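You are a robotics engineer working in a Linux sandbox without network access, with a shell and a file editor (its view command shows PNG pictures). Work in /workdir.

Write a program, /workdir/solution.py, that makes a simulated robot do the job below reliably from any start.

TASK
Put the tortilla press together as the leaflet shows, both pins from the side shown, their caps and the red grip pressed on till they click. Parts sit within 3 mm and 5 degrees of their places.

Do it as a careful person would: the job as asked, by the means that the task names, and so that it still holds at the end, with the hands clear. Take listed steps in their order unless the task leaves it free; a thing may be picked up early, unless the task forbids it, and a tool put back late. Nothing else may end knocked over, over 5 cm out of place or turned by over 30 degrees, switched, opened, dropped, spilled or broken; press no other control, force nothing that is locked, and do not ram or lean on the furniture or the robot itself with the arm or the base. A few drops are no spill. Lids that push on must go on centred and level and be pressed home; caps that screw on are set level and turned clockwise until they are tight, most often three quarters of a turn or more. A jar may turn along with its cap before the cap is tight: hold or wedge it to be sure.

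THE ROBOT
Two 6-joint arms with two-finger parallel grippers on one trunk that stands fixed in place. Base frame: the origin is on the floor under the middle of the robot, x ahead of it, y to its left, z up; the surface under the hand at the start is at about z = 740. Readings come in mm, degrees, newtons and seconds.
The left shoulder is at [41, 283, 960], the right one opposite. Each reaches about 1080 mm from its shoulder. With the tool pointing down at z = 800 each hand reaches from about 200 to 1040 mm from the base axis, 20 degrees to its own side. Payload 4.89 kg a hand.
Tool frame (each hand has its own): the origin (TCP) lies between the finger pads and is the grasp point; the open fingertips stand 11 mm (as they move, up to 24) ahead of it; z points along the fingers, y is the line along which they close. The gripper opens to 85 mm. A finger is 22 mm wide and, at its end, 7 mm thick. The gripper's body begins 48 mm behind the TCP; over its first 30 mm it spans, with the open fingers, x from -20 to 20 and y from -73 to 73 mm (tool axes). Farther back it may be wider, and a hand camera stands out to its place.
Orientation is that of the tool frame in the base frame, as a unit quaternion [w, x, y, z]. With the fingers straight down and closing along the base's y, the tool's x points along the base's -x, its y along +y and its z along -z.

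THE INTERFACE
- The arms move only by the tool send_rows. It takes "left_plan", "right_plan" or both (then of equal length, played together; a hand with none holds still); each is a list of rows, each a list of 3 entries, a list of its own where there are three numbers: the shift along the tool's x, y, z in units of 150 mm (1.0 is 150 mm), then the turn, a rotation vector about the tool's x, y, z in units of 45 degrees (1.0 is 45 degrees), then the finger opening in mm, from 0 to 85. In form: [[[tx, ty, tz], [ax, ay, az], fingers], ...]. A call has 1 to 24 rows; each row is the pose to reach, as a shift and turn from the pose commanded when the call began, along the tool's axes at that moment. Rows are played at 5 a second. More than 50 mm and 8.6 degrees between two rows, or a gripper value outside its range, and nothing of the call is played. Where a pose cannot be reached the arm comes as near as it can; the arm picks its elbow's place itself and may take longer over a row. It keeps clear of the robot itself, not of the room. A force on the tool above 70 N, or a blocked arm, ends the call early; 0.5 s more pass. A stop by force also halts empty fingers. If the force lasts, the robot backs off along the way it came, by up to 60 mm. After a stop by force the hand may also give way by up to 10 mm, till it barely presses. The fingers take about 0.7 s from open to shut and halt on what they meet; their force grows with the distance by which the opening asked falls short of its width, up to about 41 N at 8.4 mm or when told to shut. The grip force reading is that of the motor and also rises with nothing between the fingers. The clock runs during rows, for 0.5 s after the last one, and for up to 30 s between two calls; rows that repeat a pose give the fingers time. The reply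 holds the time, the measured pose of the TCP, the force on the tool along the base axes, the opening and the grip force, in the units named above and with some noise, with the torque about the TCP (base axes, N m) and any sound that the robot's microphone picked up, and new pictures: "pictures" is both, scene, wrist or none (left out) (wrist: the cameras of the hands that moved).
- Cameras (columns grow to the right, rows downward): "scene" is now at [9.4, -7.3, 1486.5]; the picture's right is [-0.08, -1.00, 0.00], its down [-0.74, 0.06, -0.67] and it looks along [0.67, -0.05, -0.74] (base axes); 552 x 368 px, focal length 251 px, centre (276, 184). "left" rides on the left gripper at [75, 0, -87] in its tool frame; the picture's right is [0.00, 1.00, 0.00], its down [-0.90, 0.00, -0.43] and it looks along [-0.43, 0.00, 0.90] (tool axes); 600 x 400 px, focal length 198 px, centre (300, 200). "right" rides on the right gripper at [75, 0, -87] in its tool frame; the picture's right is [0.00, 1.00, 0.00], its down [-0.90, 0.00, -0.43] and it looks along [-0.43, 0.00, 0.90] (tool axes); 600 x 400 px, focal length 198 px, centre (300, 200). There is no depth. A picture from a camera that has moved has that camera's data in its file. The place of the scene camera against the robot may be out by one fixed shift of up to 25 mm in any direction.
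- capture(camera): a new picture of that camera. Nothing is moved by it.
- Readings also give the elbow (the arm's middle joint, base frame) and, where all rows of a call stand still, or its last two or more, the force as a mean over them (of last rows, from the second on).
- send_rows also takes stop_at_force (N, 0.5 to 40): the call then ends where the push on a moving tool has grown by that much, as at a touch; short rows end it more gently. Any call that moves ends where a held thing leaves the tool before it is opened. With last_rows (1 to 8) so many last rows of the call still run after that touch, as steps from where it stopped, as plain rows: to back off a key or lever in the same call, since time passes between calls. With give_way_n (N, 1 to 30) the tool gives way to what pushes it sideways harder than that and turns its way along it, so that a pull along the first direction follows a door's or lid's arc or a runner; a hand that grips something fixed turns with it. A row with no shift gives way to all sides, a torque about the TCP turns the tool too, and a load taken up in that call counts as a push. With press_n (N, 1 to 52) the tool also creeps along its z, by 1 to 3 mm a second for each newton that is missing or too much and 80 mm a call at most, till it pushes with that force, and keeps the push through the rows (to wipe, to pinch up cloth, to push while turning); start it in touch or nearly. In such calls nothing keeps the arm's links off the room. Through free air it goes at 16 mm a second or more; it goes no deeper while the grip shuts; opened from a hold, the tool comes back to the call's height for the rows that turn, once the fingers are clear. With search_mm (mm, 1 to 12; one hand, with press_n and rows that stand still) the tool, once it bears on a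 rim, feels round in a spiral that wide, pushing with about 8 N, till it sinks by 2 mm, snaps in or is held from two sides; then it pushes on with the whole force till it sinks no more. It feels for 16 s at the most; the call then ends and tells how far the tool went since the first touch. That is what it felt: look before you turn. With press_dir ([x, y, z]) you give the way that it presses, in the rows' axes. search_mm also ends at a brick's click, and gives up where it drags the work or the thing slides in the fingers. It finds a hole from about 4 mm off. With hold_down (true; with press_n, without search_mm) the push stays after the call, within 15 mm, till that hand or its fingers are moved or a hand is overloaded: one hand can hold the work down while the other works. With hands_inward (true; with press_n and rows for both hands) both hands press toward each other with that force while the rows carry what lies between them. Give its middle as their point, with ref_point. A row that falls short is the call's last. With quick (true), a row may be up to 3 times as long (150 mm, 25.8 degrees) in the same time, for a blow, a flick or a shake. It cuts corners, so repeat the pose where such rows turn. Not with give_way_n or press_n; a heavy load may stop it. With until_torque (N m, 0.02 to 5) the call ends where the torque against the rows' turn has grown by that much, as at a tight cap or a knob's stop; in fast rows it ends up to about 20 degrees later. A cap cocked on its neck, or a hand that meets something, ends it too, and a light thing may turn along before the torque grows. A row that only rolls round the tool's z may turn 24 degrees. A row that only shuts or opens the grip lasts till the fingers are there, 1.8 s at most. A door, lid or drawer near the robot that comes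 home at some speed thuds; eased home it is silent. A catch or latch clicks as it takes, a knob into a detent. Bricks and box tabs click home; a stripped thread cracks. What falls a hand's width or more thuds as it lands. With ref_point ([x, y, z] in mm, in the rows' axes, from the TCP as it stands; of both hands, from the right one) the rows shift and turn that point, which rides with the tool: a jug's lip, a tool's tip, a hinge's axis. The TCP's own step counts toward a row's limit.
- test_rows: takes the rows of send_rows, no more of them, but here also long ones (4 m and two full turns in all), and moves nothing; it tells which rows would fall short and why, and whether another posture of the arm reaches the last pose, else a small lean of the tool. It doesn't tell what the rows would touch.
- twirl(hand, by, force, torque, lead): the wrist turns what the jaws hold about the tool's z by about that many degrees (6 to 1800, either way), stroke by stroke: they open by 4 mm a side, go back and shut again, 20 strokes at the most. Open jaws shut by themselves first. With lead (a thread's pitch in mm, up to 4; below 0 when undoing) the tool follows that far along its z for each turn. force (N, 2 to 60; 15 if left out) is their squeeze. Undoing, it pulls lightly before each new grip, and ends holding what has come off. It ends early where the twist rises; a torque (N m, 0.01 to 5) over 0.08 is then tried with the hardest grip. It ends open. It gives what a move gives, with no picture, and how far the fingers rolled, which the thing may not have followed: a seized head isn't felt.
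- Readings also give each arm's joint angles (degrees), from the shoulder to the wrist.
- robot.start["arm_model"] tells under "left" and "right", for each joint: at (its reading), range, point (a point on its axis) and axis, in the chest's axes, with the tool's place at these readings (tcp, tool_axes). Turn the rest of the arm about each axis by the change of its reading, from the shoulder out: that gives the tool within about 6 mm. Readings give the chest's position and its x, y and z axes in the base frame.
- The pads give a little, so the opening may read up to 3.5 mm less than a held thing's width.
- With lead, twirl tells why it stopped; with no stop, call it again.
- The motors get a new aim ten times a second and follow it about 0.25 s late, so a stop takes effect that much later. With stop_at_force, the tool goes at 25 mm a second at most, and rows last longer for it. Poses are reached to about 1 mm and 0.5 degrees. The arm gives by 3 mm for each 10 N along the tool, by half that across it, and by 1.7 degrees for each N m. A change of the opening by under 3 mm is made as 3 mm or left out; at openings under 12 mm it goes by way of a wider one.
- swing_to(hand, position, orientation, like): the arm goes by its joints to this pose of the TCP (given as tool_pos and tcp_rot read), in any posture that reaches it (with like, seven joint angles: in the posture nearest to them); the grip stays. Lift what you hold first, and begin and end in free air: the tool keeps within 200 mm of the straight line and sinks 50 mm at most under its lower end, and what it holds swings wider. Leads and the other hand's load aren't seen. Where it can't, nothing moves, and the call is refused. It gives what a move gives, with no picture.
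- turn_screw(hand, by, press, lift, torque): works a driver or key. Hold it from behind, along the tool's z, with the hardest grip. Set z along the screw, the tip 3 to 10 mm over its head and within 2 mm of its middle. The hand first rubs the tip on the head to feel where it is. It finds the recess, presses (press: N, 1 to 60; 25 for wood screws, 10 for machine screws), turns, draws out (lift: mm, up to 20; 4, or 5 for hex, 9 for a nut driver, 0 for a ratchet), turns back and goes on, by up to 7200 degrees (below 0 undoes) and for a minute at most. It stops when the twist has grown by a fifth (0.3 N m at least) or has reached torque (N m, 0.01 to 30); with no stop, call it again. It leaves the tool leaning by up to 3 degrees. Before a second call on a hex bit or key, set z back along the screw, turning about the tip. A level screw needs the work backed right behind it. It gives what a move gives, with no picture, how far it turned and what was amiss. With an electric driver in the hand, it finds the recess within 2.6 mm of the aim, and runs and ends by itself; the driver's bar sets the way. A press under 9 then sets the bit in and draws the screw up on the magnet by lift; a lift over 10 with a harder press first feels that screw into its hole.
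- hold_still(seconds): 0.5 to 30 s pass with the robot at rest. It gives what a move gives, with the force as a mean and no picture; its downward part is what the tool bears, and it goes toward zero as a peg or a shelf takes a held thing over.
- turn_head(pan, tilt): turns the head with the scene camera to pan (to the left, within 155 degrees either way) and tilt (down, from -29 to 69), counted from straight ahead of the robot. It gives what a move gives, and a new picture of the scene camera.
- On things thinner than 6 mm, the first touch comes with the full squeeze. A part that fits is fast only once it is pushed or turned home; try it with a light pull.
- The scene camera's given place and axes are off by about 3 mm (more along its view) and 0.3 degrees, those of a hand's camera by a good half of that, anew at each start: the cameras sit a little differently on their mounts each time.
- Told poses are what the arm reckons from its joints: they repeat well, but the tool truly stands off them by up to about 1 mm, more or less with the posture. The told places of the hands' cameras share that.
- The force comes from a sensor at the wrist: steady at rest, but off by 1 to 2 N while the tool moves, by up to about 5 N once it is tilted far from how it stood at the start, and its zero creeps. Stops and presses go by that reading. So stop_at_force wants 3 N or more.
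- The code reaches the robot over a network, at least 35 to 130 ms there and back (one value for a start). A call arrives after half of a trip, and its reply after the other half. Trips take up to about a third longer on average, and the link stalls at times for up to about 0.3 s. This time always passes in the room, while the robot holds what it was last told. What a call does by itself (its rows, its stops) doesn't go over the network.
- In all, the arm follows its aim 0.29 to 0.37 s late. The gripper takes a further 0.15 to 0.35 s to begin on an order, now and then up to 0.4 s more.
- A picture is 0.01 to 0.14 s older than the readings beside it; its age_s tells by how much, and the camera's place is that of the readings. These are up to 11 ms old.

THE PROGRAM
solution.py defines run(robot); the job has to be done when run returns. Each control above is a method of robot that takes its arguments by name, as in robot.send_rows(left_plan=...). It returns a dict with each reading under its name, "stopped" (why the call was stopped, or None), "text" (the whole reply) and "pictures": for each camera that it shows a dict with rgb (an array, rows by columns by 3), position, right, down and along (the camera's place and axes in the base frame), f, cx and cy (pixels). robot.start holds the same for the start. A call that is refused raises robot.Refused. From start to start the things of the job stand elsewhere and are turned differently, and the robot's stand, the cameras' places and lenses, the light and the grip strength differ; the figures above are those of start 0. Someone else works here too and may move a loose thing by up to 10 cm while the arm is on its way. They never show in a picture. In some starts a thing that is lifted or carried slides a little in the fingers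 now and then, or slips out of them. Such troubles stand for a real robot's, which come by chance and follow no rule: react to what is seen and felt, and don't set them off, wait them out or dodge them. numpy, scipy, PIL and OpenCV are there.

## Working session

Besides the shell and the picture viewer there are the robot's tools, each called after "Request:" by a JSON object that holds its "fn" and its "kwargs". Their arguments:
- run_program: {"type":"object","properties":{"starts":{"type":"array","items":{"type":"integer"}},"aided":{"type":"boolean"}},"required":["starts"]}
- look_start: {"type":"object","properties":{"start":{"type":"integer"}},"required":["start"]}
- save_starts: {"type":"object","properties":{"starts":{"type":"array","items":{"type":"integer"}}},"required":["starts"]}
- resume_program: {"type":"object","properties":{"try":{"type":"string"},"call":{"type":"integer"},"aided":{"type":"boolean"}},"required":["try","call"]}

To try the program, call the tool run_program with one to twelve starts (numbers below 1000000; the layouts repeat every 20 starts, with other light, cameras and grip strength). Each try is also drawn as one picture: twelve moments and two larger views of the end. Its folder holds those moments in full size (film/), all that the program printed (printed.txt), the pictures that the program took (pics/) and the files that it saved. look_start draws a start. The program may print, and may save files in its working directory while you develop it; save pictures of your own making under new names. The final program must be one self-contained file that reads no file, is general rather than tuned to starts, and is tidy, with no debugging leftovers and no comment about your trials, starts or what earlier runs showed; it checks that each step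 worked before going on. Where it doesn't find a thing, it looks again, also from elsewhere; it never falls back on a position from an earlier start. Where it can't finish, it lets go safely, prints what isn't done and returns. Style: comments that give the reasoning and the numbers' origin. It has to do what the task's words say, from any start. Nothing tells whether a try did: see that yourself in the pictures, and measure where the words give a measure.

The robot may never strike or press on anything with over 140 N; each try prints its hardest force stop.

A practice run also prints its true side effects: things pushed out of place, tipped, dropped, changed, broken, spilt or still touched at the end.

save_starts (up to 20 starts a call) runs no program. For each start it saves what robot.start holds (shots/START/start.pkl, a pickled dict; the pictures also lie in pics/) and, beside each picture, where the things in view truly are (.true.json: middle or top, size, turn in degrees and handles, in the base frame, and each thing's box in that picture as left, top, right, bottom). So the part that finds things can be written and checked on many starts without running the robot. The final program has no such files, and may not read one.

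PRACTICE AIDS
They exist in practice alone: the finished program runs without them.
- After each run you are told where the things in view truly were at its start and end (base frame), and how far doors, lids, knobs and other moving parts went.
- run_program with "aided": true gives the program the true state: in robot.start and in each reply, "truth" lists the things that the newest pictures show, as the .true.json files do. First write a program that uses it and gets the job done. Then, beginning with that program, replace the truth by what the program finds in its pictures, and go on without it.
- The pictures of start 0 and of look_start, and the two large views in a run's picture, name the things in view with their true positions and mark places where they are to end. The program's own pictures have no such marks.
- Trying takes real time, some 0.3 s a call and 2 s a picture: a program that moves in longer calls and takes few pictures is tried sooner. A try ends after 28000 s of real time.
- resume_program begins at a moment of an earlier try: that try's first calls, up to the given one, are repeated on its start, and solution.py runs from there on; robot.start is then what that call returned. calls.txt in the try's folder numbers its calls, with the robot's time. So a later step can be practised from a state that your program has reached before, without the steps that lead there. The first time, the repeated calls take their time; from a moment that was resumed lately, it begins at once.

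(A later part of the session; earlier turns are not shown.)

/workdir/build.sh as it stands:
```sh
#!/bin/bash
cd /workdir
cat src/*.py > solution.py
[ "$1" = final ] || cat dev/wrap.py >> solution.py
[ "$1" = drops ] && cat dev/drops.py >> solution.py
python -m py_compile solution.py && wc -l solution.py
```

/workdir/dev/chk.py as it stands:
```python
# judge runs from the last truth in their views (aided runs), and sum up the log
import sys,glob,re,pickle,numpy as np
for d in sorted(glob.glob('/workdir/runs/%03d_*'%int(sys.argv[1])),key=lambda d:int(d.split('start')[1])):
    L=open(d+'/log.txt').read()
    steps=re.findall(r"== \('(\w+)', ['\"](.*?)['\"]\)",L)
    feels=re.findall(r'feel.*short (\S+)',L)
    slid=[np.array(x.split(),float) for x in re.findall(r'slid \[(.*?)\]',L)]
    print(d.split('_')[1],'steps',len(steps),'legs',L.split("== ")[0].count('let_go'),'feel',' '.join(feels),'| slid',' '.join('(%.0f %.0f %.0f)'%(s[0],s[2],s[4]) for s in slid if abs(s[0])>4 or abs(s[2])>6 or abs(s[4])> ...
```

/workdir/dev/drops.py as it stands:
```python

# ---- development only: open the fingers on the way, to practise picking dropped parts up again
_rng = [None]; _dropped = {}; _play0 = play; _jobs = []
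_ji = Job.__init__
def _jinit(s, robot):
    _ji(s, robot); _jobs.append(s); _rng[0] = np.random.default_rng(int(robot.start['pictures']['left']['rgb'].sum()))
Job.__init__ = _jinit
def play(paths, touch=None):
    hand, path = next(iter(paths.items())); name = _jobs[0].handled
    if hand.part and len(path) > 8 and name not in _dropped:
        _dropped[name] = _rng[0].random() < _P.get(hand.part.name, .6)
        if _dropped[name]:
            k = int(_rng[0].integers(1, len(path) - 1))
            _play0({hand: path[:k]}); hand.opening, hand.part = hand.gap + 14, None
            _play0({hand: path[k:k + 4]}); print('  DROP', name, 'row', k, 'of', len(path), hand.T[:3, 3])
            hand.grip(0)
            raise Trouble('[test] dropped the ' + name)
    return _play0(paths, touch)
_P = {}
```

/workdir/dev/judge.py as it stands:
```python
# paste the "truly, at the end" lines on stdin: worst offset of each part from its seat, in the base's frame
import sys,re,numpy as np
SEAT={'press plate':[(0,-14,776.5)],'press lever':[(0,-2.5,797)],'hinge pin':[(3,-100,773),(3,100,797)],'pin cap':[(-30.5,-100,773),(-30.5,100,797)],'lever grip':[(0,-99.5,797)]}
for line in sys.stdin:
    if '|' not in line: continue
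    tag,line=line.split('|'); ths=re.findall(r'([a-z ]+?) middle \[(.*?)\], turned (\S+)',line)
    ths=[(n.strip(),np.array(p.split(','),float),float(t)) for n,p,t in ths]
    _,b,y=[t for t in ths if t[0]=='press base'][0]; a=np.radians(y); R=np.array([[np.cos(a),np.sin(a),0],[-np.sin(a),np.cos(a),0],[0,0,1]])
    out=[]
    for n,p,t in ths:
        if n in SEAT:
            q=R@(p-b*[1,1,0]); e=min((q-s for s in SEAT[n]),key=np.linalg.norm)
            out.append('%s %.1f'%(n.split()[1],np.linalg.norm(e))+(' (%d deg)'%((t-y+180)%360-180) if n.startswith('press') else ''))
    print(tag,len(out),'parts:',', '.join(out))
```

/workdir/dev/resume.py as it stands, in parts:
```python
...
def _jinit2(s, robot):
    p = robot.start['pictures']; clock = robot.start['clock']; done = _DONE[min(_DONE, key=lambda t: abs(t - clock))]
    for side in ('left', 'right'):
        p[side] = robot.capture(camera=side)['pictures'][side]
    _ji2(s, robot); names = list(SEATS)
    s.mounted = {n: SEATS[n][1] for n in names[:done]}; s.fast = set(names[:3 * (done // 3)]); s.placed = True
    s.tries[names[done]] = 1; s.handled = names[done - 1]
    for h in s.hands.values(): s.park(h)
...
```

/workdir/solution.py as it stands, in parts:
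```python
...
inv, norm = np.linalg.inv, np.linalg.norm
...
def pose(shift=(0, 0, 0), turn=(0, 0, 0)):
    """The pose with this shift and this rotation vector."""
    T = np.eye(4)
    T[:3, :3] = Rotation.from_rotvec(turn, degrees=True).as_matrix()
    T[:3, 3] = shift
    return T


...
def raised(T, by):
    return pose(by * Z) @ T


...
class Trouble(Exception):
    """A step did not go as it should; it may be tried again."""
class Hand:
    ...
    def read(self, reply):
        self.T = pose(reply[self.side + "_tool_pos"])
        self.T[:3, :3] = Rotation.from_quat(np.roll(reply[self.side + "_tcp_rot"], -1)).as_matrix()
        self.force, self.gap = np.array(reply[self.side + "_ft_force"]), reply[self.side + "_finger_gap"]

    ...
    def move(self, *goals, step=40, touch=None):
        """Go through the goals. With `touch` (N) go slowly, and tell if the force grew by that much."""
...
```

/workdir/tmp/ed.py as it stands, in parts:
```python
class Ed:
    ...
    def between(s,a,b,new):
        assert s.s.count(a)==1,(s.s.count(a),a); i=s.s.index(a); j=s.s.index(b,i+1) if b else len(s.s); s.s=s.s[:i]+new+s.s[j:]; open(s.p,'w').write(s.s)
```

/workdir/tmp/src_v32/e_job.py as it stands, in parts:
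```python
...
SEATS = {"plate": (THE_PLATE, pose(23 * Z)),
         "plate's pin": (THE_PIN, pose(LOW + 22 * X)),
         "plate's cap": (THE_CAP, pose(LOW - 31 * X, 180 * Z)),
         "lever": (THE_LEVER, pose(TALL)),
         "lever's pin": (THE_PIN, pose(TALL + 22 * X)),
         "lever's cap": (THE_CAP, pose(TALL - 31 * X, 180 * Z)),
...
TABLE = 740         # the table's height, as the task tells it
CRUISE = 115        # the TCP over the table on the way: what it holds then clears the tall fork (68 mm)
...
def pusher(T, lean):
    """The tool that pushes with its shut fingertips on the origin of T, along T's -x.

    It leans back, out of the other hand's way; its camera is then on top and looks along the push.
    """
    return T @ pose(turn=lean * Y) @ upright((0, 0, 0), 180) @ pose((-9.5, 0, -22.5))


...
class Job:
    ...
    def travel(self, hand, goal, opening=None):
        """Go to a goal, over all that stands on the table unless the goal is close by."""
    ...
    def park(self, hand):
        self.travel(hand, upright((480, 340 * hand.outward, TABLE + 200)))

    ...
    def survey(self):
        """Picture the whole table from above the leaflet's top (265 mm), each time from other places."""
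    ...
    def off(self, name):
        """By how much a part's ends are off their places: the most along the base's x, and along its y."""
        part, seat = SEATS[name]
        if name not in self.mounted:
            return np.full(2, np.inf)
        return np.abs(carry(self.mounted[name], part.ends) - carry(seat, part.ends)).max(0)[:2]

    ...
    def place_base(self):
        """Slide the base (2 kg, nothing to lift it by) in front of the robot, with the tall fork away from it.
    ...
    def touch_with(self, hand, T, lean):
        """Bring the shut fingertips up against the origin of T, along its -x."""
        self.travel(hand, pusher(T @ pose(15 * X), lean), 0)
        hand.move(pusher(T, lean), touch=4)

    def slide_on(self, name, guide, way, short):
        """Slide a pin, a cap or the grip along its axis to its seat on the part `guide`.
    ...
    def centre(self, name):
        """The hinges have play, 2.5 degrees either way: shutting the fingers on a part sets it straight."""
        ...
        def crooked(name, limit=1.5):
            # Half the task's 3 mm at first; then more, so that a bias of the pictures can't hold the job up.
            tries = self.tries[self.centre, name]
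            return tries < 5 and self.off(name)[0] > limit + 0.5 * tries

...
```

```bash
cd /workdir && cat > tmp/e33.py <<'EOF'
exec(open('/workdir/tmp/ed.py').read())
e=Ed('e_job.py')
e.between('    def travel(self, hand, goal, opening=None):','    def park(self, hand):','''    def travel(self, hand, goal, opening=None):
        """Go to a goal, over all that stands on the table unless the goal is close by. The way down is felt."""
        hand.opening = hand.opening if opening is None else opening
        close, now = norm((goal - hand.aim)[:2, 3]) < 20, hand.aim[2, 3]
        height = max(min(now, TABLE + CRUISE) if close else TABLE + CRUISE, goal[2, 3])
        hand.move(raised(hand.aim, max(height - now, 0)), raised(goal, height - goal[2, 3]))
        if height > goal[2, 3] and hand.move(goal, touch=8):
            raise Trouble(f"the {hand.side} hand met something on its way down")

''')
e.between('    def touch_with(self, hand, T, lean):','    def slide_on(','''    def touch_with(self, faces, lean):
        """Bring each hand's shut fingertips up against the origin of its frame, along that frame's -x.

        No hand touches before all are in place: a loose part that a finger bears on is easily jolted off.
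        """
        for hand, T in faces.items():
            self.travel(hand, pusher(T @ pose(15 * X), lean), 0)
        for hand, T in faces.items():
            hand.move(pusher(T, lean), touch=4)

''')
e('''self.touch_with(hand.other, self.base @ SEATS[guide][1] @ pose(17 * X), 50)''','''self.touch_with({hand.other: self.base @ SEATS[guide][1] @ pose(17 * X)}, 50)''')
e('''        ways = {}
        for h, T in ((hand, self.mounted[name] @ pose(part.ends[1])), (hand.other, backing)):
            self.touch_with(h, self.base @ T, lean)
            ways[h] = -(self.base @ T)[:3, 0]
''','''        faces = {hand: self.base @ self.mounted[name] @ pose(part.ends[1]), hand.other: self.base @ backing}
        self.touch_with(faces, lean)
        ways = {h: -T[:3, 0] for h, T in faces.items()}
''')
e('''        for leaf, following in (("plate", "lever"), ("lever", "grip")):''','''        for leaf in ("plate", "lever"):''')
e('''            if following not in self.mounted and crooked(leaf):''','''            if self.handled == cap and crooked(leaf):''')
e('''            self.place_base()
            self.survey()
''','''            self.place_base()
            if "lever's pin" in self.mounted:       # dragging by the lever leaves it aslant
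                self.centre("lever")
            self.survey()
''')
EOF
python tmp/e33.py && sed -i 's/done = _DONE\[/done, fast = _DONE[/; s/s.fast = set(names\[:3 \* (done \/\/ 3)\])/s.fast = set(names[:fast])/; s/s.tries\[names\[done\]\] = 1; /s.tries[names[min(done, 6)]] = 1; /' dev/resume.py && cat dev/resume.py && ./build.sh && cat dev/resume.py >> solution.py && echo "_DONE = {654: (3, 0), 1756: (7, 7), 1096: (6, 6)}" >> solution.py; sed -n 874,878p runs/037_start89/calls.txt
```

```text
# ---- development only: take up a try in which the first parts are on and the next was dropped
_ji2 = Job.__init__
def _jinit2(s, robot):
    p = robot.start['pictures']; clock = robot.start['clock']; done, fast = _DONE[min(_DONE, key=lambda t: abs(t - clock))]
    for side in ('left', 'right'):
        p[side] = robot.capture(camera=side)['pictures'][side]
    _ji2(s, robot); names = list(SEATS)
    s.mounted = {n: SEATS[n][1] for n in names[:done]}; s.fast = set(names[:fast]); s.placed = True
    s.tries[names[min(done, 6)]] = 1; s.handled = names[done - 1]
    for h in s.hands.values(): s.park(h)
Job.__init__ = _jinit2
1266 solution.py
874 1754.3 s capture
875 1756.5 s send_rows
876 1756.5 s capture
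877 1758.2 s send_rows
878 1759.4 s send_rows
```

Request:
{"fn": "resume_program", "kwargs": {"try": "037_start85", "call": 322}}

```text
start 85: the program ran to its end; ended at 1262 s after 293 calls; force stops 0; side effects: none; picture: runs/045_start85/film.png
truly, at the start (base frame, mm): press base middle [622.0, -87.0, 774.0], turned 73.0 degrees; press plate middle [712.0, 161.0, 753.0], turned -165.0 degrees; press lever middle [507.0, -344.0, 762.0], turned -25.0 degrees; hinge pin middle [871.0, -173.0, 755.0], turned -105.0 degrees; hinge pin middle [920.0, -186.0, 755.0], turned -105.0 degrees; lever grip middle [786.0, -377.0, 752.0], turned 149.0 degrees; pin cap middle [528.0, 271.0, 748.0], turned 60.0 degrees; pin cap middle [587.0, 368.0, 748.0], turned 69.0 degrees; narrow drying board middle [504.0, -351.0, 747.0], turned -115.0 degrees; instruction leaflet middle [949.0, 112.0, 873.0], turned -87.0 degrees
truly, at the end (base frame, mm): press base middle [523.0, -14.0, 774.0], turned -82.0 degrees; press plate middle [509.0, -16.0, 776.0], turned -83.0 degrees; press lever middle [521.0, -14.0, 797.0], turned -82.0 degrees; hinge pin middle [424.0, -30.0, 772.0], turned -172.0 degrees; hinge pin middle [623.0, -4.0, 797.0], turned -171.0 degrees; lever grip middle [425.0, -27.0, 797.0], turned 55.0 degrees; pin cap middle [619.0, 30.0, 797.0], turned -170.0 degrees; pin cap middle [420.0, 3.0, 773.0], turned -172.0 degrees; narrow drying board middle [503.0, -351.0, 747.0], turned -115.0 degrees
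786s Looking again: the lever slipped out of the fingers.
1262s The press is put together.
```

Request:
{"fn": "resume_program", "kwargs": {"try": "037_start89", "call": 876}}

```text
start 89: the program ran to its end; ended at 1831 s after 43 calls; force stops 0; side effects: none; picture: runs/046_start89/film.png
truly, at the start (base frame, mm): press base middle [618.0, -39.0, 774.0], turned 65.0 degrees; press plate middle [748.0, 201.0, 753.0], turned -82.0 degrees; press lever middle [649.0, -374.0, 762.0], turned -6.0 degrees; hinge pin middle [820.0, -196.0, 755.0], turned -127.0 degrees; hinge pin middle [860.0, -226.0, 755.0], turned -127.0 degrees; lever grip middle [921.0, -341.0, 752.0], turned 176.0 degrees; pin cap middle [567.0, 311.0, 748.0], turned 63.0 degrees; pin cap middle [890.0, 336.0, 748.0], turned 63.0 degrees; narrow drying board middle [648.0, -381.0, 747.0], turned -96.0 degrees; pin rest middle [840.0, -211.0, 746.0], turned -127.0 degrees; instruction leaflet middle [1024.0, 256.0, 873.0], turned -88.0 degrees
truly, at the end (base frame, mm): press base middle [508.0, 34.0, 774.0], turned -95.0 degrees; press plate middle [494.0, 37.0, 776.0], turned -94.0 degrees; press lever middle [505.0, 35.0, 797.0], turned -95.0 degrees; hinge pin middle [607.0, 23.0, 797.0], turned 175.0 degrees; hinge pin middle [408.0, 39.0, 772.0], turned 175.0 degrees; lever grip middle [408.0, 43.0, 797.0], turned -95.0 degrees; pin cap middle [610.0, 57.0, 797.0], turned -6.0 degrees; narrow drying board middle [648.0, -381.0, 747.0], turned -96.0 degrees; pin rest middle [842.0, -211.0, 746.0], turned -127.0 degrees
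1831s The press is put together.
```

Request:
{"fn": "resume_program", "kwargs": {"try": "027_start83", "call": 538}}

```text
start 83: the program ran to its end; ended at 1419 s after 176 calls; force stops 0; side effects: none; picture: runs/047_start83/film.png
truly, at the start (base frame, mm): press base middle [812.0, -115.0, 774.0], turned -95.0 degrees; press plate middle [666.0, 180.0, 753.0], turned -29.0 degrees; press lever middle [567.0, -363.0, 762.0], turned 19.0 degrees; hinge pin middle [834.0, -279.0, 755.0], turned -121.0 degrees; hinge pin middle [877.0, -305.0, 755.0], turned -121.0 degrees; lever grip middle [734.0, -368.0, 752.0], turned -180.0 degrees; pin cap middle [732.0, 375.0, 748.0], turned 58.0 degrees; pin cap middle [782.0, 371.0, 748.0], turned 124.0 degrees; narrow drying board middle [569.0, -370.0, 747.0], turned -71.0 degrees; pin rest middle [855.0, -292.0, 746.0], turned -121.0 degrees; instruction leaflet middle [917.0, 310.0, 873.0], turned -91.0 degrees
truly, at the end (base frame, mm): press base middle [598.0, 90.0, 774.0], turned -84.0 degrees; press plate middle [584.0, 89.0, 776.0], turned -84.0 degrees; press lever middle [596.0, 90.0, 797.0], turned -85.0 degrees; hinge pin middle [698.0, 98.0, 797.0], turned 8.0 degrees; hinge pin middle [499.0, 77.0, 772.0], turned -168.0 degrees; lever grip middle [499.0, 81.0, 797.0], turned -85.0 degrees; pin cap middle [695.0, 131.0, 797.0], turned 6.0 degrees; pin cap middle [496.0, 111.0, 773.0], turned -172.0 degrees; narrow drying board middle [569.0, -370.0, 747.0], turned -71.0 degrees; pin rest middle [855.0, -292.0, 746.0], turned -121.0 degrees; instruction leaflet middle [917.0, 310.0, 873.0], turned -91.0 degrees
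1145s Looking again: the grip lies too near the press.
1418s The press is put together.
```

```bash
cd /workdir && cp -r src tmp/src_v33 && grep -n -B7 'pin slipped out' runs/037_start95/log.txt | grep -v recognise | cut -c1-200; grep -n -B5 'lever slipped out' runs/045_start85/log.txt | cut -c1-200; for r in 45 46 47; do python dev/chk.py $r; done; ./build.sh final; awk 'length>120' solution.py; python -m pyflakes solution.py 2>&1 | head; grep -n -i -E 'start [0-9]|trial|earlier run|debug|TODO|truth' solution.py
```

```text
177-  refine 2307 [108, 107] pin 0.93 e [ 0.2 -0.3  0.4] 179.9 t95 [50 50 51 48 15] slant 5
178-  refine 2398 [108, 107, 109] pin 0.91 e [-0.7 -0.8  0.7] 180.0 t95 [56 18 91 32 92] slant 5
179-  fit 2405 find [109] pin 0.95 e [-0.8 -0.8  0.7] 179.9 t95
180-   800s #383 play r [ 518.6 -160.1  766.9] F [-0.4 -0.1  0.2] gap 34.3  
181-   803s #385 play r [ 538.7 -156.2  855.3] F [-0.6  0.2 -0.4] gap 0.0 stopped in row 6 (right hand): the held thing left the tool; the commanded pose is now the measured one 
182:Looking again: the pin slipped out of the fingers.
31-  fit 358 find [19] lever 0.91 at [ 506.  -344.9  761.9]
32-   780s #55 travel r [ 512.7 -331.3  809.8] F [-0.9 -0.4  0.6] gap 32.3  
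33-   782s #56 close_on r [ 512.9 -331.2  779.5] F [-1.  -0.5  0.5] gap 32.3  
34-   785s #57 close_on r [ 512.8 -331.2  779.5] F [-1.  -0.6  0.1] gap 16.0  
35-   786s #58 travel r [ 513.7 -311.1  854.9] F [-0.7 -0.1  0.6] gap 0.0 stopped in row 5 (right hand): the held thing left the tool; the commanded pose is now the measured one 
36:Looking again: the lever slipped out of the fingers.
start85 steps 9 legs 0 feel 0.4 0.9 1.2 | slid 
start89 steps 1 legs 0 feel  | slid 
start83 steps 3 legs 0 feel 1.1 | slid 
1167 solution.py
python3.13: No module named pyflakes
```

Request:
{"fn": "run_program", "kwargs": {"starts": [96,97,98,99,100,101,102,103,104,105,106,107]}}

```text
start 96: the program ran to its end; ended at 979 s after 517 calls; force stops 0; side effects: none; picture: runs/048_start96/film.png
truly, at the start (base frame, mm): press base middle [689.0, -76.0, 774.0], turned 91.0 degrees; press plate middle [688.0, 155.0, 753.0], turned 101.0 degrees; press lever middle [457.0, -237.0, 762.0], turned -29.0 degrees; hinge pin middle [636.0, -266.0, 755.0], turned -66.0 degrees; hinge pin middle [682.0, -246.0, 755.0], turned -66.0 degrees; lever grip middle [594.0, -469.0, 752.0], turned -165.0 degrees; pin cap middle [659.0, 292.0, 748.0], turned 129.0 degrees; pin cap middle [539.0, 241.0, 748.0], turned 114.0 degrees; pin rest middle [659.0, -256.0, 746.0], turned -66.0 degrees; narrow drying board middle [453.0, -244.0, 747.0], turned -119.0 degrees; instruction leaflet middle [945.0, 256.0, 873.0], turned -88.0 degrees
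truly, at the end (base frame, mm): press base middle [476.0, 19.0, 774.0], turned -85.0 degrees; press plate middle [463.0, 17.0, 776.0], turned -85.0 degrees; press lever middle [474.0, 19.0, 797.0], turned -85.0 degrees; hinge pin middle [377.0, 7.0, 773.0], turned -167.0 degrees; hinge pin middle [576.0, 26.0, 797.0], turned -173.0 degrees; lever grip middle [377.0, 10.0, 797.0], turned 53.0 degrees; pin cap middle [374.0, 40.0, 773.0], turned 4.0 degrees; pin cap middle [573.0, 60.0, 797.0], turned -173.0 degrees; narrow drying board middle [453.0, -244.0, 747.0], turned -119.0 degrees; pin rest middle [659.0, -256.0, 746.0], turned -66.0 degrees
Looking again: the fingers missed the base.
The press is put together.

start 97: the program ran to its end; ended at 1054 s after 532 calls; force stops 0; side effects: none; picture: runs/048_start97/film.png
truly, at the start (base frame, mm): press base middle [670.0, -67.0, 774.0], turned 82.0 degrees; press plate middle [556.0, 169.0, 753.0], turned 155.0 degrees; press lever middle [499.0, -343.0, 762.0], turned -1.0 degrees; hinge pin middle [739.0, -248.0, 755.0], turned -101.0 degrees; hinge pin middle [788.0, -257.0, 755.0], turned -101.0 degrees; lever grip middle [820.0, -376.0, 752.0], turned 178.0 degrees; pin cap middle [610.0, 362.0, 748.0], turned 87.0 degrees; pin cap middle [636.0, 324.0, 748.0], turned 94.0 degrees; pin rest middle [764.0, -253.0, 746.0], turned -101.0 degrees; narrow drying board middle [499.0, -350.0, 747.0], turned -91.0 degrees; instruction leaflet middle [848.0, 330.0, 873.0], turned -81.0 degrees
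truly, at the end (base frame, mm): press base middle [476.0, -82.0, 774.0], turned -87.0 degrees; press plate middle [462.0, -82.0, 776.0], turned -87.0 degrees; press lever middle [475.0, -82.0, 797.0], turned -87.0 degrees; hinge pin middle [377.0, -90.0, 773.0], turned -159.0 degrees; hinge pin middle [577.0, -80.0, 797.0], turned -176.0 degrees; lever grip middle [377.0, -87.0, 797.0], turned -15.0 degrees; pin cap middle [375.0, -57.0, 773.0], turned 0.0 degrees; pin cap middle [575.0, -46.0, 797.0], turned -176.0 degrees; narrow drying board middle [499.0, -350.0, 747.0], turned -91.0 degrees; pin rest middle [764.0, -253.0, 746.0], turned -101.0 degrees; instruction leaflet middle [848.0, 330.0, 873.0], turned -81.0 degrees
Looking again: the fingers missed the base.
The press is put together.

start 98: the program ran to its end; ended at 944 s after 488 calls; force stops 0; side effects: none; picture: runs/048_start98/film.png
truly, at the start (base frame, mm): press base middle [711.0, -11.0, 774.0], turned 90.0 degrees; press plate middle [677.0, 204.0, 753.0], turned -13.0 degrees; press lever middle [576.0, -260.0, 762.0], turned 17.0 degrees; hinge pin middle [706.0, -268.0, 755.0], turned -74.0 degrees; hinge pin middle [755.0, -254.0, 755.0], turned -74.0 degrees; lever grip middle [733.0, -348.0, 752.0], turned -177.0 degrees; pin cap middle [516.0, 308.0, 748.0], turned 81.0 degrees; pin cap middle [703.0, 397.0, 748.0], turned 92.0 degrees; pin rest middle [731.0, -261.0, 746.0], turned -74.0 degrees; narrow drying board middle [578.0, -267.0, 747.0], turned -73.0 degrees; instruction leaflet middle [927.0, 357.0, 873.0], turned -92.0 degrees
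truly, at the end (base frame, mm): press base middle [523.0, 16.0, 774.0], turned -82.0 degrees; press plate middle [509.0, 14.0, 776.0], turned -82.0 degrees; press lever middle [522.0, 17.0, 797.0], turned -82.0 degrees; hinge pin middle [424.0, 0.0, 772.0], turned 3.0 degrees; hinge pin middle [623.0, 27.0, 797.0], turned -172.0 degrees; lever grip middle [425.0, 4.0, 797.0], turned 62.0 degrees; pin cap middle [619.0, 61.0, 797.0], turned -171.0 degrees; pin cap middle [420.0, 34.0, 773.0], turned -132.0 degrees; narrow drying board middle [578.0, -267.0, 747.0], turned -73.0 degrees; pin rest middle [731.0, -261.0, 746.0], turned -74.0 degrees
Looking again: the fingers missed the base.
The press is put together.

start 99: the program ran to its end; ended at 961 s after 477 calls; force stops 0; side effects: none; picture: runs/048_start99/film.png
truly, at the start (base frame, mm): press base middle [649.0, -118.0, 774.0], turned 92.0 degrees; press plate middle [566.0, 123.0, 753.0], turned -53.0 degrees; press lever middle [556.0, -354.0, 762.0], turned -17.0 degrees; hinge pin middle [742.0, -304.0, 755.0], turned -108.0 degrees; hinge pin middle [790.0, -320.0, 755.0], turned -108.0 degrees; lever grip middle [834.0, -462.0, 752.0], turned 162.0 degrees; pin cap middle [693.0, 300.0, 748.0], turned 80.0 degrees; pin cap middle [691.0, 366.0, 748.0], turned 54.0 degrees; narrow drying board middle [554.0, -361.0, 747.0], turned -107.0 degrees; instruction leaflet middle [977.0, 104.0, 873.0], turned -98.0 degrees; pin rest middle [766.0, -312.0, 746.0], turned -108.0 degrees
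truly, at the end (base frame, mm): press base middle [475.0, -84.0, 774.0], turned -92.0 degrees; press plate middle [461.0, -82.0, 776.0], turned -93.0 degrees; press lever middle [474.0, -83.0, 797.0], turned -92.0 degrees; hinge pin middle [375.0, -82.0, 772.0], turned -179.0 degrees; hinge pin middle [575.0, -90.0, 797.0], turned 179.0 degrees; lever grip middle [376.0, -79.0, 797.0], turned -57.0 degrees; pin cap middle [577.0, -57.0, 797.0], turned 179.0 degrees; pin cap middle [376.0, -49.0, 772.0], turned 179.0 degrees; narrow drying board middle [554.0, -361.0, 747.0], turned -107.0 degrees; pin rest middle [766.0, -312.0, 746.0], turned -108.0 degrees
The press is put together.

start 100: the program ran to its end; ended at 791 s after 400 calls; force stops 0; side effects: none; picture: runs/048_start100/film.png
truly, at the start (base frame, mm): press base middle [723.0, -45.0, 774.0], turned -83.0 degrees; press plate middle [723.0, 215.0, 753.0], turned 17.0 degrees; press lever middle [581.0, -316.0, 762.0], turned -19.0 degrees; hinge pin middle [788.0, -256.0, 755.0], turned -99.0 degrees; hinge pin middle [838.0, -263.0, 755.0], turned -99.0 degrees; lever grip middle [785.0, -377.0, 752.0], turned 147.0 degrees; pin cap middle [548.0, 320.0, 748.0], turned 114.0 degrees; pin cap middle [773.0, 411.0, 748.0], turned 65.0 degrees; narrow drying board middle [578.0, -323.0, 747.0], turned -109.0 degrees; instruction leaflet middle [961.0, 312.0, 873.0], turned -95.0 degrees; pin rest middle [813.0, -259.0, 746.0], turned -99.0 degrees
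truly, at the end (base frame, mm): press base middle [549.0, -6.0, 774.0], turned -85.0 degrees; press plate middle [535.0, -7.0, 776.0], turned -85.0 degrees; press lever middle [547.0, -5.0, 797.0], turned -85.0 degrees; hinge pin middle [449.0, -18.0, 772.0], turned -163.0 degrees; hinge pin middle [649.0, 0.0, 797.0], turned -174.0 degrees; lever grip middle [450.0, -14.0, 797.0], turned 17.0 degrees; pin cap middle [646.0, 34.0, 797.0], turned -174.0 degrees; pin cap middle [447.0, 15.0, 773.0], turned 3.0 degrees; narrow drying board middle [578.0, -323.0, 747.0], turned -109.0 degrees; pin rest middle [813.0, -259.0, 746.0], turned -99.0 degrees
The press is put together.

start 101: the program ran to its end; ended at 895 s after 466 calls; force stops 0; side effects: none; picture: runs/048_start101/film.png
truly, at the start (base frame, mm): press base middle [578.0, -109.0, 774.0], turned 90.0 degrees; press plate middle [689.0, 187.0, 753.0], turned 62.0 degrees; press lever middle [550.0, -356.0, 762.0], turned -10.0 degrees; hinge pin middle [668.0, -315.0, 755.0], turned -102.0 degrees; hinge pin middle [717.0, -325.0, 755.0], turned -102.0 degrees; lever grip middle [832.0, -325.0, 752.0], turned 160.0 degrees; pin cap middle [574.0, 347.0, 748.0], turned 92.0 degrees; pin cap middle [745.0, 343.0, 748.0], turned 52.0 degrees; narrow drying board middle [549.0, -363.0, 747.0], turned -100.0 degrees; pin rest middle [692.0, -320.0, 746.0], turned -102.0 degrees
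truly, at the end (base frame, mm): press base middle [536.0, -23.0, 774.0], turned -86.0 degrees; press plate middle [522.0, -24.0, 776.0], turned -87.0 degrees; press lever middle [534.0, -24.0, 797.0], turned -86.0 degrees; hinge pin middle [436.0, -32.0, 773.0], turned -161.0 degrees; hinge pin middle [636.0, -20.0, 797.0], turned 3.0 degrees; lever grip middle [437.0, -31.0, 797.0], turned -21.0 degrees; pin cap middle [634.0, 14.0, 797.0], turned -175.0 degrees; pin cap middle [435.0, 1.0, 773.0], turned -175.0 degrees; narrow drying board middle [549.0, -363.0, 747.0], turned -100.0 degrees; pin rest middle [692.0, -320.0, 746.0], turned -102.0 degrees
The press is put together.

start 102: the program ran to its end; ended at 807 s after 437 calls; force stops 0; side effects: none; picture: runs/048_start102/film.png
truly, at the start (base frame, mm): press base middle [588.0, 11.0, 774.0], turned -78.0 degrees; press plate middle [609.0, 243.0, 753.0], turned -101.0 degrees; press lever middle [671.0, -276.0, 762.0], turned 6.0 degrees; hinge pin middle [842.0, -74.0, 755.0], turned -54.0 degrees; hinge pin middle [882.0, -45.0, 755.0], turned -54.0 degrees; lever grip middle [906.0, -266.0, 752.0], turned 175.0 degrees; pin cap middle [559.0, 396.0, 748.0], turned 122.0 degrees; pin cap middle [675.0, 440.0, 748.0], turned 127.0 degrees; instruction leaflet middle [981.0, 419.0, 873.0], turned -109.0 degrees; narrow drying board middle [672.0, -283.0, 747.0], turned -84.0 degrees
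truly, at the end (base frame, mm): press base middle [537.0, 5.0, 774.0], turned -88.0 degrees; press plate middle [524.0, 4.0, 776.0], turned -88.0 degrees; press lever middle [536.0, 5.0, 797.0], turned -88.0 degrees; hinge pin middle [438.0, -1.0, 773.0], turned 0.0 degrees; hinge pin middle [638.0, 5.0, 797.0], turned 1.0 degrees; lever grip middle [438.0, 2.0, 797.0], turned -11.0 degrees; pin cap middle [437.0, 32.0, 773.0], turned -177.0 degrees; pin cap middle [637.0, 38.0, 797.0], turned -178.0 degrees; narrow drying board middle [672.0, -283.0, 747.0], turned -84.0 degrees
Looking again: the plate slipped out of the fingers.
The press is put together.

start 103: the program ran to its end; ended at 893 s after 445 calls; force stops 0; side effects: none; picture: runs/048_start103/film.png
truly, at the start (base frame, mm): press base middle [812.0, -115.0, 774.0], turned -95.0 degrees; press plate middle [666.0, 180.0, 753.0], turned -29.0 degrees; press lever middle [567.0, -363.0, 762.0], turned 19.0 degrees; hinge pin middle [834.0, -279.0, 755.0], turned -121.0 degrees; hinge pin middle [876.0, -305.0, 755.0], turned -121.0 degrees; lever grip middle [734.0, -368.0, 752.0], turned -180.0 degrees; pin cap middle [733.0, 374.0, 748.0], turned 58.0 degrees; pin cap middle [782.0, 371.0, 748.0], turned 124.0 degrees; narrow drying board middle [569.0, -370.0, 747.0], turned -71.0 degrees; instruction leaflet middle [917.0, 310.0, 873.0], turned -91.0 degrees; pin rest middle [855.0, -292.0, 746.0], turned -121.0 degrees
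truly, at the end (base frame, mm): press base middle [544.0, -4.0, 774.0], turned -97.0 degrees; press plate middle [530.0, -2.0, 776.0], turned -97.0 degrees; press lever middle [542.0, -3.0, 797.0], turned -97.0 degrees; hinge pin middle [444.0, 6.0, 772.0], turned -165.0 degrees; hinge pin middle [643.0, -19.0, 797.0], turned 175.0 degrees; lever grip middle [445.0, 8.0, 797.0], turned 26.0 degrees; pin cap middle [449.0, 39.0, 773.0], turned -18.0 degrees; pin cap middle [648.0, 14.0, 797.0], turned 176.0 degrees; narrow drying board middle [569.0, -370.0, 747.0], turned -71.0 degrees; pin rest middle [855.0, -292.0, 746.0], turned -121.0 degrees; instruction leaflet middle [917.0, 310.0, 873.0], turned -91.0 degrees
Looking again: the fingers missed the base.
The press is put together.

start 104: the program ran to its end; ended at 819 s after 421 calls; force stops 0; side effects: none; picture: runs/048_start104/film.png
truly, at the start (base frame, mm): press base middle [691.0, -23.0, 774.0], turned -63.0 degrees; press plate middle [496.0, 219.0, 753.0], turned 100.0 degrees; press lever middle [610.0, -338.0, 762.0], turned 19.0 degrees; hinge pin middle [792.0, -246.0, 755.0], turned -90.0 degrees; hinge pin middle [842.0, -246.0, 755.0], turned -90.0 degrees; lever grip middle [846.0, -412.0, 752.0], turned 157.0 degrees; pin cap middle [579.0, 351.0, 748.0], turned 118.0 degrees; narrow drying board middle [613.0, -345.0, 747.0], turned -71.0 degrees; pin rest middle [817.0, -246.0, 746.0], turned -90.0 degrees; instruction leaflet middle [890.0, 353.0, 873.0], turned -94.0 degrees
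truly, at the end (base frame, mm): press base middle [520.0, -22.0, 774.0], turned -86.0 degrees; press plate middle [506.0, -23.0, 776.0], turned -86.0 degrees; press lever middle [519.0, -21.0, 797.0], turned -86.0 degrees; hinge pin middle [421.0, -32.0, 772.0], turned -166.0 degrees; hinge pin middle [621.0, -18.0, 797.0], turned -175.0 degrees; lever grip middle [421.0, -28.0, 797.0], turned -1.0 degrees; pin cap middle [618.0, 16.0, 797.0], turned -175.0 degrees; pin cap middle [419.0, 2.0, 773.0], turned 2.0 degrees; narrow drying board middle [613.0, -345.0, 747.0], turned -71.0 degrees; pin rest middle [817.0, -246.0, 746.0], turned -90.0 degrees; instruction leaflet middle [890.0, 353.0, 873.0], turned -94.0 degrees
The press is put together.

start 105: the program ran to its end; ended at 886 s after 458 calls; force stops 0; side effects: none; picture: runs/048_start105/film.png
truly, at the start (base frame, mm): press base middle [622.0, -87.0, 774.0], turned 73.0 degrees; press plate middle [712.0, 160.0, 753.0], turned -165.0 degrees; press lever middle [507.0, -344.0, 762.0], turned -25.0 degrees; hinge pin middle [871.0, -173.0, 755.0], turned -105.0 degrees; hinge pin middle [920.0, -186.0, 755.0], turned -105.0 degrees; lever grip middle [786.0, -378.0, 752.0], turned 149.0 degrees; pin cap middle [528.0, 271.0, 748.0], turned 60.0 degrees; pin cap middle [587.0, 368.0, 748.0], turned 69.0 degrees; narrow drying board middle [503.0, -351.0, 747.0], turned -115.0 degrees
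truly, at the end (base frame, mm): press base middle [535.0, -23.0, 774.0], turned -86.0 degrees; press plate middle [522.0, -25.0, 776.0], turned -86.0 degrees; press lever middle [534.0, -23.0, 797.0], turned -86.0 degrees; hinge pin middle [436.0, -32.0, 773.0], turned -164.0 degrees; hinge pin middle [636.0, -19.0, 797.0], turned -175.0 degrees; lever grip middle [436.0, -29.0, 797.0], turned 21.0 degrees; pin cap middle [634.0, 14.0, 797.0], turned -175.0 degrees; pin cap middle [434.0, 1.0, 773.0], turned -134.0 degrees; narrow drying board middle [504.0, -351.0, 747.0], turned -115.0 degrees
The press is put together.

start 106: the program ran to its end; ended at 901 s after 455 calls; force stops 0; side effects: none; picture: runs/048_start106/film.png
truly, at the start (base frame, mm): press base middle [595.0, -7.0, 774.0], turned 95.0 degrees; press plate middle [652.0, 236.0, 753.0], turned -161.0 degrees; press lever middle [488.0, -281.0, 762.0], turned 18.0 degrees; hinge pin middle [725.0, -214.0, 755.0], turned -65.0 degrees; hinge pin middle [770.0, -193.0, 755.0], turned -65.0 degrees; lever grip middle [630.0, -360.0, 752.0], turned -168.0 degrees; pin cap middle [561.0, 422.0, 748.0], turned 121.0 degrees; pin cap middle [697.0, 416.0, 748.0], turned 106.0 degrees; pin rest middle [748.0, -203.0, 746.0], turned -65.0 degrees; instruction leaflet middle [915.0, 288.0, 873.0], turned -83.0 degrees; narrow drying board middle [490.0, -288.0, 747.0], turned -72.0 degrees
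truly, at the end (base frame, mm): press base middle [504.0, 35.0, 774.0], turned -92.0 degrees; press plate middle [490.0, 35.0, 776.0], turned -92.0 degrees; press lever middle [503.0, 35.0, 797.0], turned -92.0 degrees; hinge pin middle [404.0, 35.0, 773.0], turned -133.0 degrees; hinge pin middle [604.0, 29.0, 797.0], turned 179.0 degrees; lever grip middle [405.0, 37.0, 797.0], turned -22.0 degrees; pin cap middle [405.0, 69.0, 773.0], turned -11.0 degrees; pin cap middle [606.0, 62.0, 797.0], turned 179.0 degrees; narrow drying board middle [490.0, -288.0, 747.0], turned -72.0 degrees; pin rest middle [748.0, -203.0, 746.0], turned -65.0 degrees; instruction leaflet middle [915.0, 288.0, 873.0], turned -83.0 degrees
The press is put together.

start 107: the program ran to its end; ended at 912 s after 465 calls; force stops 0; side effects: none; picture: runs/048_start107/film.png
truly, at the start (base frame, mm): press base middle [655.0, -88.0, 774.0], turned 0.0 degrees; press plate middle [651.0, 168.0, 753.0], turned -106.0 degrees; press lever middle [499.0, -329.0, 762.0], turned 3.0 degrees; hinge pin middle [639.0, -272.0, 755.0], turned -115.0 degrees; hinge pin middle [685.0, -293.0, 755.0], turned -115.0 degrees; lever grip middle [694.0, -427.0, 752.0], turned 168.0 degrees; pin cap middle [671.0, 381.0, 748.0], turned 94.0 degrees; pin cap middle [703.0, 322.0, 748.0], turned 65.0 degrees; narrow drying board middle [499.0, -337.0, 747.0], turned -87.0 degrees; pin rest middle [662.0, -283.0, 746.0], turned -115.0 degrees; instruction leaflet middle [892.0, 127.0, 873.0], turned -92.0 degrees
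truly, at the end (base frame, mm): press base middle [491.0, -25.0, 774.0], turned -85.0 degrees; press plate middle [478.0, -27.0, 776.0], turned -85.0 degrees; press lever middle [490.0, -25.0, 797.0], turned -85.0 degrees; hinge pin middle [392.0, -37.0, 773.0], turned -158.0 degrees; hinge pin middle [592.0, -19.0, 797.0], turned -174.0 degrees; lever grip middle [392.0, -34.0, 797.0], turned -18.0 degrees; pin cap middle [589.0, 14.0, 797.0], turned -174.0 degrees; pin cap middle [389.0, -4.0, 773.0], turned -111.0 degrees; narrow drying board middle [499.0, -337.0, 747.0], turned -87.0 degrees; pin rest middle [662.0, -283.0, 746.0], turned -115.0 degrees
The press is put together.
```

```bash
cd /workdir && cmp solution.py runs/048_start96/solution.py && echo same-file && python dev/judge.py <<'EOF'
96|press base middle [476.0, 19.0, 774.0], turned -85.0 degrees; press plate middle [463.0, 17.0, 776.0], turned -85.0 degrees; press lever middle [474.0, 19.0, 797.0], turned -85.0 degrees; hinge pin middle [377.0, 7.0, 773.0], turned -167.0 degrees; hinge pin middle [576.0, 26.0, 797.0], turned -173.0 degrees; lever grip middle [377.0, 10.0, 797.0], turned 53.0 degrees; pin cap middle [374.0, 40.0, 773.0], turned 4.0 degrees; pin cap middle [573.0, 60.0, 797.0], turned -173.0 degrees
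97|press base middle [476.0, -82.0, 774.0], turned -87.0 degrees; press plate middle [462.0, -82.0, 776.0], turned -87.0 degrees; press lever middle [475.0, -82.0, 797.0], turned -87.0 degrees; hinge pin middle [377.0, -90.0, 773.0], turned -159.0 degrees; hinge pin middle [577.0, -80.0, 797.0], turned -176.0 degrees; lever grip middle [377.0, -87.0, 797.0], turned -15.0 degrees; pin cap middle [375.0, -57.0, 773.0], turned 0.0 degrees; pin cap middle [575.0, -46.0, 797.0], turned -176.0 degrees
98|press base middle [523.0, 16.0, 774.0], turned -82.0 degrees; press plate middle [509.0, 14.0, 776.0], turned -82.0 degrees; press lever middle [522.0, 17.0, 797.0], turned -82.0 degrees; hinge pin middle [424.0, 0.0, 772.0], turned 3.0 degrees; hinge pin middle [623.0, 27.0, 797.0], turned -172.0 degrees; lever grip middle [425.0, 4.0, 797.0], turned 62.0 degrees; pin cap middle [619.0, 61.0, 797.0], turned -171.0 degrees; pin cap middle [420.0, 34.0, 773.0], turned -132.0 degrees
99|press base middle [475.0, -84.0, 774.0], turned -92.0 degrees; press plate middle [461.0, -82.0, 776.0], turned -93.0 degrees; press lever middle [474.0, -83.0, 797.0], turned -92.0 degrees; hinge pin middle [375.0, -82.0, 772.0], turned -179.0 degrees; hinge pin middle [575.0, -90.0, 797.0], turned 179.0 degrees; lever grip middle [376.0, -79.0, 797.0], turned -57.0 degrees; pin cap middle [577.0, -57.0, 797.0], turned 179.0 degrees; pin cap middle [376.0, -49.0, 772.0], turned 179.0 degrees
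100|press base middle [549.0, -6.0, 774.0], turned -85.0 degrees; press plate middle [535.0, -7.0, 776.0], turned -85.0 degrees; press lever middle [547.0, -5.0, 797.0], turned -85.0 degrees; hinge pin middle [449.0, -18.0, 772.0], turned -163.0 degrees; hinge pin middle [649.0, 0.0, 797.0], turned -174.0 degrees; lever grip middle [450.0, -14.0, 797.0], turned 17.0 degrees; pin cap middle [646.0, 34.0, 797.0], turned -174.0 degrees; pin cap middle [447.0, 15.0, 773.0], turned 3.0 degrees
101|press base middle [536.0, -23.0, 774.0], turned -86.0 degrees; press plate middle [522.0, -24.0, 776.0], turned -87.0 degrees; press lever middle [534.0, -24.0, 797.0], turned -86.0 degrees; hinge pin middle [436.0, -32.0, 773.0], turned -161.0 degrees; hinge pin middle [636.0, -20.0, 797.0], turned 3.0 degrees; lever grip middle [437.0, -31.0, 797.0], turned -21.0 degrees; pin cap middle [634.0, 14.0, 797.0], turned -175.0 degrees; pin cap middle [435.0, 1.0, 773.0], turned -175.0 degrees
102|press base middle [537.0, 5.0, 774.0], turned -88.0 degrees; press plate middle [524.0, 4.0, 776.0], turned -88.0 degrees; press lever middle [536.0, 5.0, 797.0], turned -88.0 degrees; hinge pin middle [438.0, -1.0, 773.0], turned 0.0 degrees; hinge pin middle [638.0, 5.0, 797.0], turned 1.0 degrees; lever grip middle [438.0, 2.0, 797.0], turned -11.0 degrees; pin cap middle [437.0, 32.0, 773.0], turned -177.0 degrees; pin cap middle [637.0, 38.0, 797.0], turned -178.0 degrees
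103|press base middle [544.0, -4.0, 774.0], turned -97.0 degrees; press plate middle [530.0, -2.0, 776.0], turned -97.0 degrees; press lever middle [542.0, -3.0, 797.0], turned -97.0 degrees; hinge pin middle [444.0, 6.0, 772.0], turned -165.0 degrees; hinge pin middle [643.0, -19.0, 797.0], turned 175.0 degrees; lever grip middle [445.0, 8.0, 797.0], turned 26.0 degrees; pin cap middle [449.0, 39.0, 773.0], turned -18.0 degrees; pin cap middle [648.0, 14.0, 797.0], turned 176.0 degrees
104|press base middle [520.0, -22.0, 774.0], turned -86.0 degrees; press plate middle [506.0, -23.0, 776.0], turned -86.0 degrees; press lever middle [519.0, -21.0, 797.0], turned -86.0 degrees; hinge pin middle [421.0, -32.0, 772.0], turned -166.0 degrees; hinge pin middle [621.0, -18.0, 797.0], turned -175.0 degrees; lever grip middle [421.0, -28.0, 797.0], turned -1.0 degrees; pin cap middle [618.0, 16.0, 797.0], turned -175.0 degrees; pin cap middle [419.0, 2.0, 773.0], turned 2.0 degrees
105|press base middle [535.0, -23.0, 774.0], turned -86.0 degrees; press plate middle [522.0, -25.0, 776.0], turned -86.0 degrees; press lever middle [534.0, -23.0, 797.0], turned -86.0 degrees; hinge pin middle [436.0, -32.0, 773.0], turned -164.0 degrees; hinge pin middle [636.0, -19.0, 797.0], turned -175.0 degrees; lever grip middle [436.0, -29.0, 797.0], turned 21.0 degrees; pin cap middle [634.0, 14.0, 797.0], turned -175.0 degrees; pin cap middle [434.0, 1.0, 773.0], turned -134.0 degrees
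106|press base middle [504.0, 35.0, 774.0], turned -92.0 degrees; press plate middle [490.0, 35.0, 776.0], turned -92.0 degrees; press lever middle [503.0, 35.0, 797.0], turned -92.0 degrees; hinge pin middle [404.0, 35.0, 773.0], turned -133.0 degrees; hinge pin middle [604.0, 29.0, 797.0], turned 179.0 degrees; lever grip middle [405.0, 37.0, 797.0], turned -22.0 degrees; pin cap middle [405.0, 69.0, 773.0], turned -11.0 degrees; pin cap middle [606.0, 62.0, 797.0], turned 179.0 degrees
107|press base middle [491.0, -25.0, 774.0], turned -85.0 degrees; press plate middle [478.0, -27.0, 776.0], turned -85.0 degrees; press lever middle [490.0, -25.0, 797.0], turned -85.0 degrees; hinge pin middle [392.0, -37.0, 773.0], turned -158.0 degrees; hinge pin middle [592.0, -19.0, 797.0], turned -174.0 degrees; lever grip middle [392.0, -34.0, 797.0], turned -18.0 degrees; pin cap middle [589.0, 14.0, 797.0], turned -174.0 degrees; pin cap middle [389.0, -4.0, 773.0], turned -111.0 degrees
EOF
python - <<'EOF'
import cv2,glob,numpy as np
ims=[]
for s in range(96,108):
    fs=sorted(glob.glob('/workdir/runs/048_start%d/pics/*.png'%s))
    i=cv2.imread(fs[-2]); i=cv2.resize(i[0:330,100:500],None,fx=1,fy=1); cv2.putText(i,str(s),(4,16),0,.6,(255,255,255),2); ims.append(i)
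cv2.imwrite('/workdir/tmp/a.png',np.vstack([np.hstack(ims[i:i+4]) for i in range(0,12,4)]))
EOF
```

```text
same-file
96 7 parts: plate 1.3 (0 deg), lever 0.5 (0 deg), pin 0.5, pin 1.3, grip 0.3, cap 0.7, cap 1.9
97 7 parts: plate 0.9 (0 deg), lever 1.5 (0 deg), pin 0.7, pin 1.0, grip 0.4, cap 0.5, cap 0.8
98 7 parts: plate 0.5 (0 deg), lever 2.0 (0 deg), pin 1.4, pin 0.6, grip 1.9, cap 1.5, cap 1.7
99 7 parts: plate 1.6 (-1 deg), lever 1.8 (0 deg), pin 1.8, pin 0.5, grip 1.6, cap 1.0, cap 1.4
100 7 parts: plate 0.5 (0 deg), lever 1.3 (0 deg), pin 1.2, pin 0.3, grip 0.7, cap 0.9, cap 0.7
101 7 parts: plate 0.5 (-1 deg), lever 1.0 (0 deg), pin 1.1, pin 1.0, grip 1.1, cap 0.5, cap 1.0
102 7 parts: plate 1.2 (0 deg), lever 1.5 (0 deg), pin 1.0, pin 1.1, grip 0.6, cap 1.0, cap 1.5
103 7 parts: plate 0.6 (0 deg), lever 0.8 (0 deg), pin 1.3, pin 0.2, grip 0.3, cap 0.8, cap 1.0
104 7 parts: plate 0.5 (0 deg), lever 1.9 (0 deg), pin 1.1, pin 1.0, grip 1.0, cap 0.7, cap 1.0
105 7 parts: plate 1.5 (0 deg), lever 1.5 (0 deg), pin 1.1, pin 1.0, grip 1.0, cap 1.4, cap 1.0
106 7 parts: plate 0.7 (0 deg), lever 1.5 (0 deg), pin 0.5, pin 0.5, grip 1.5, cap 0.1, cap 1.0
107 7 parts: plate 1.3 (0 deg), lever 1.5 (0 deg), pin 0.5, pin 1.2, grip 0.3, cap 1.0, cap 0.7
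```

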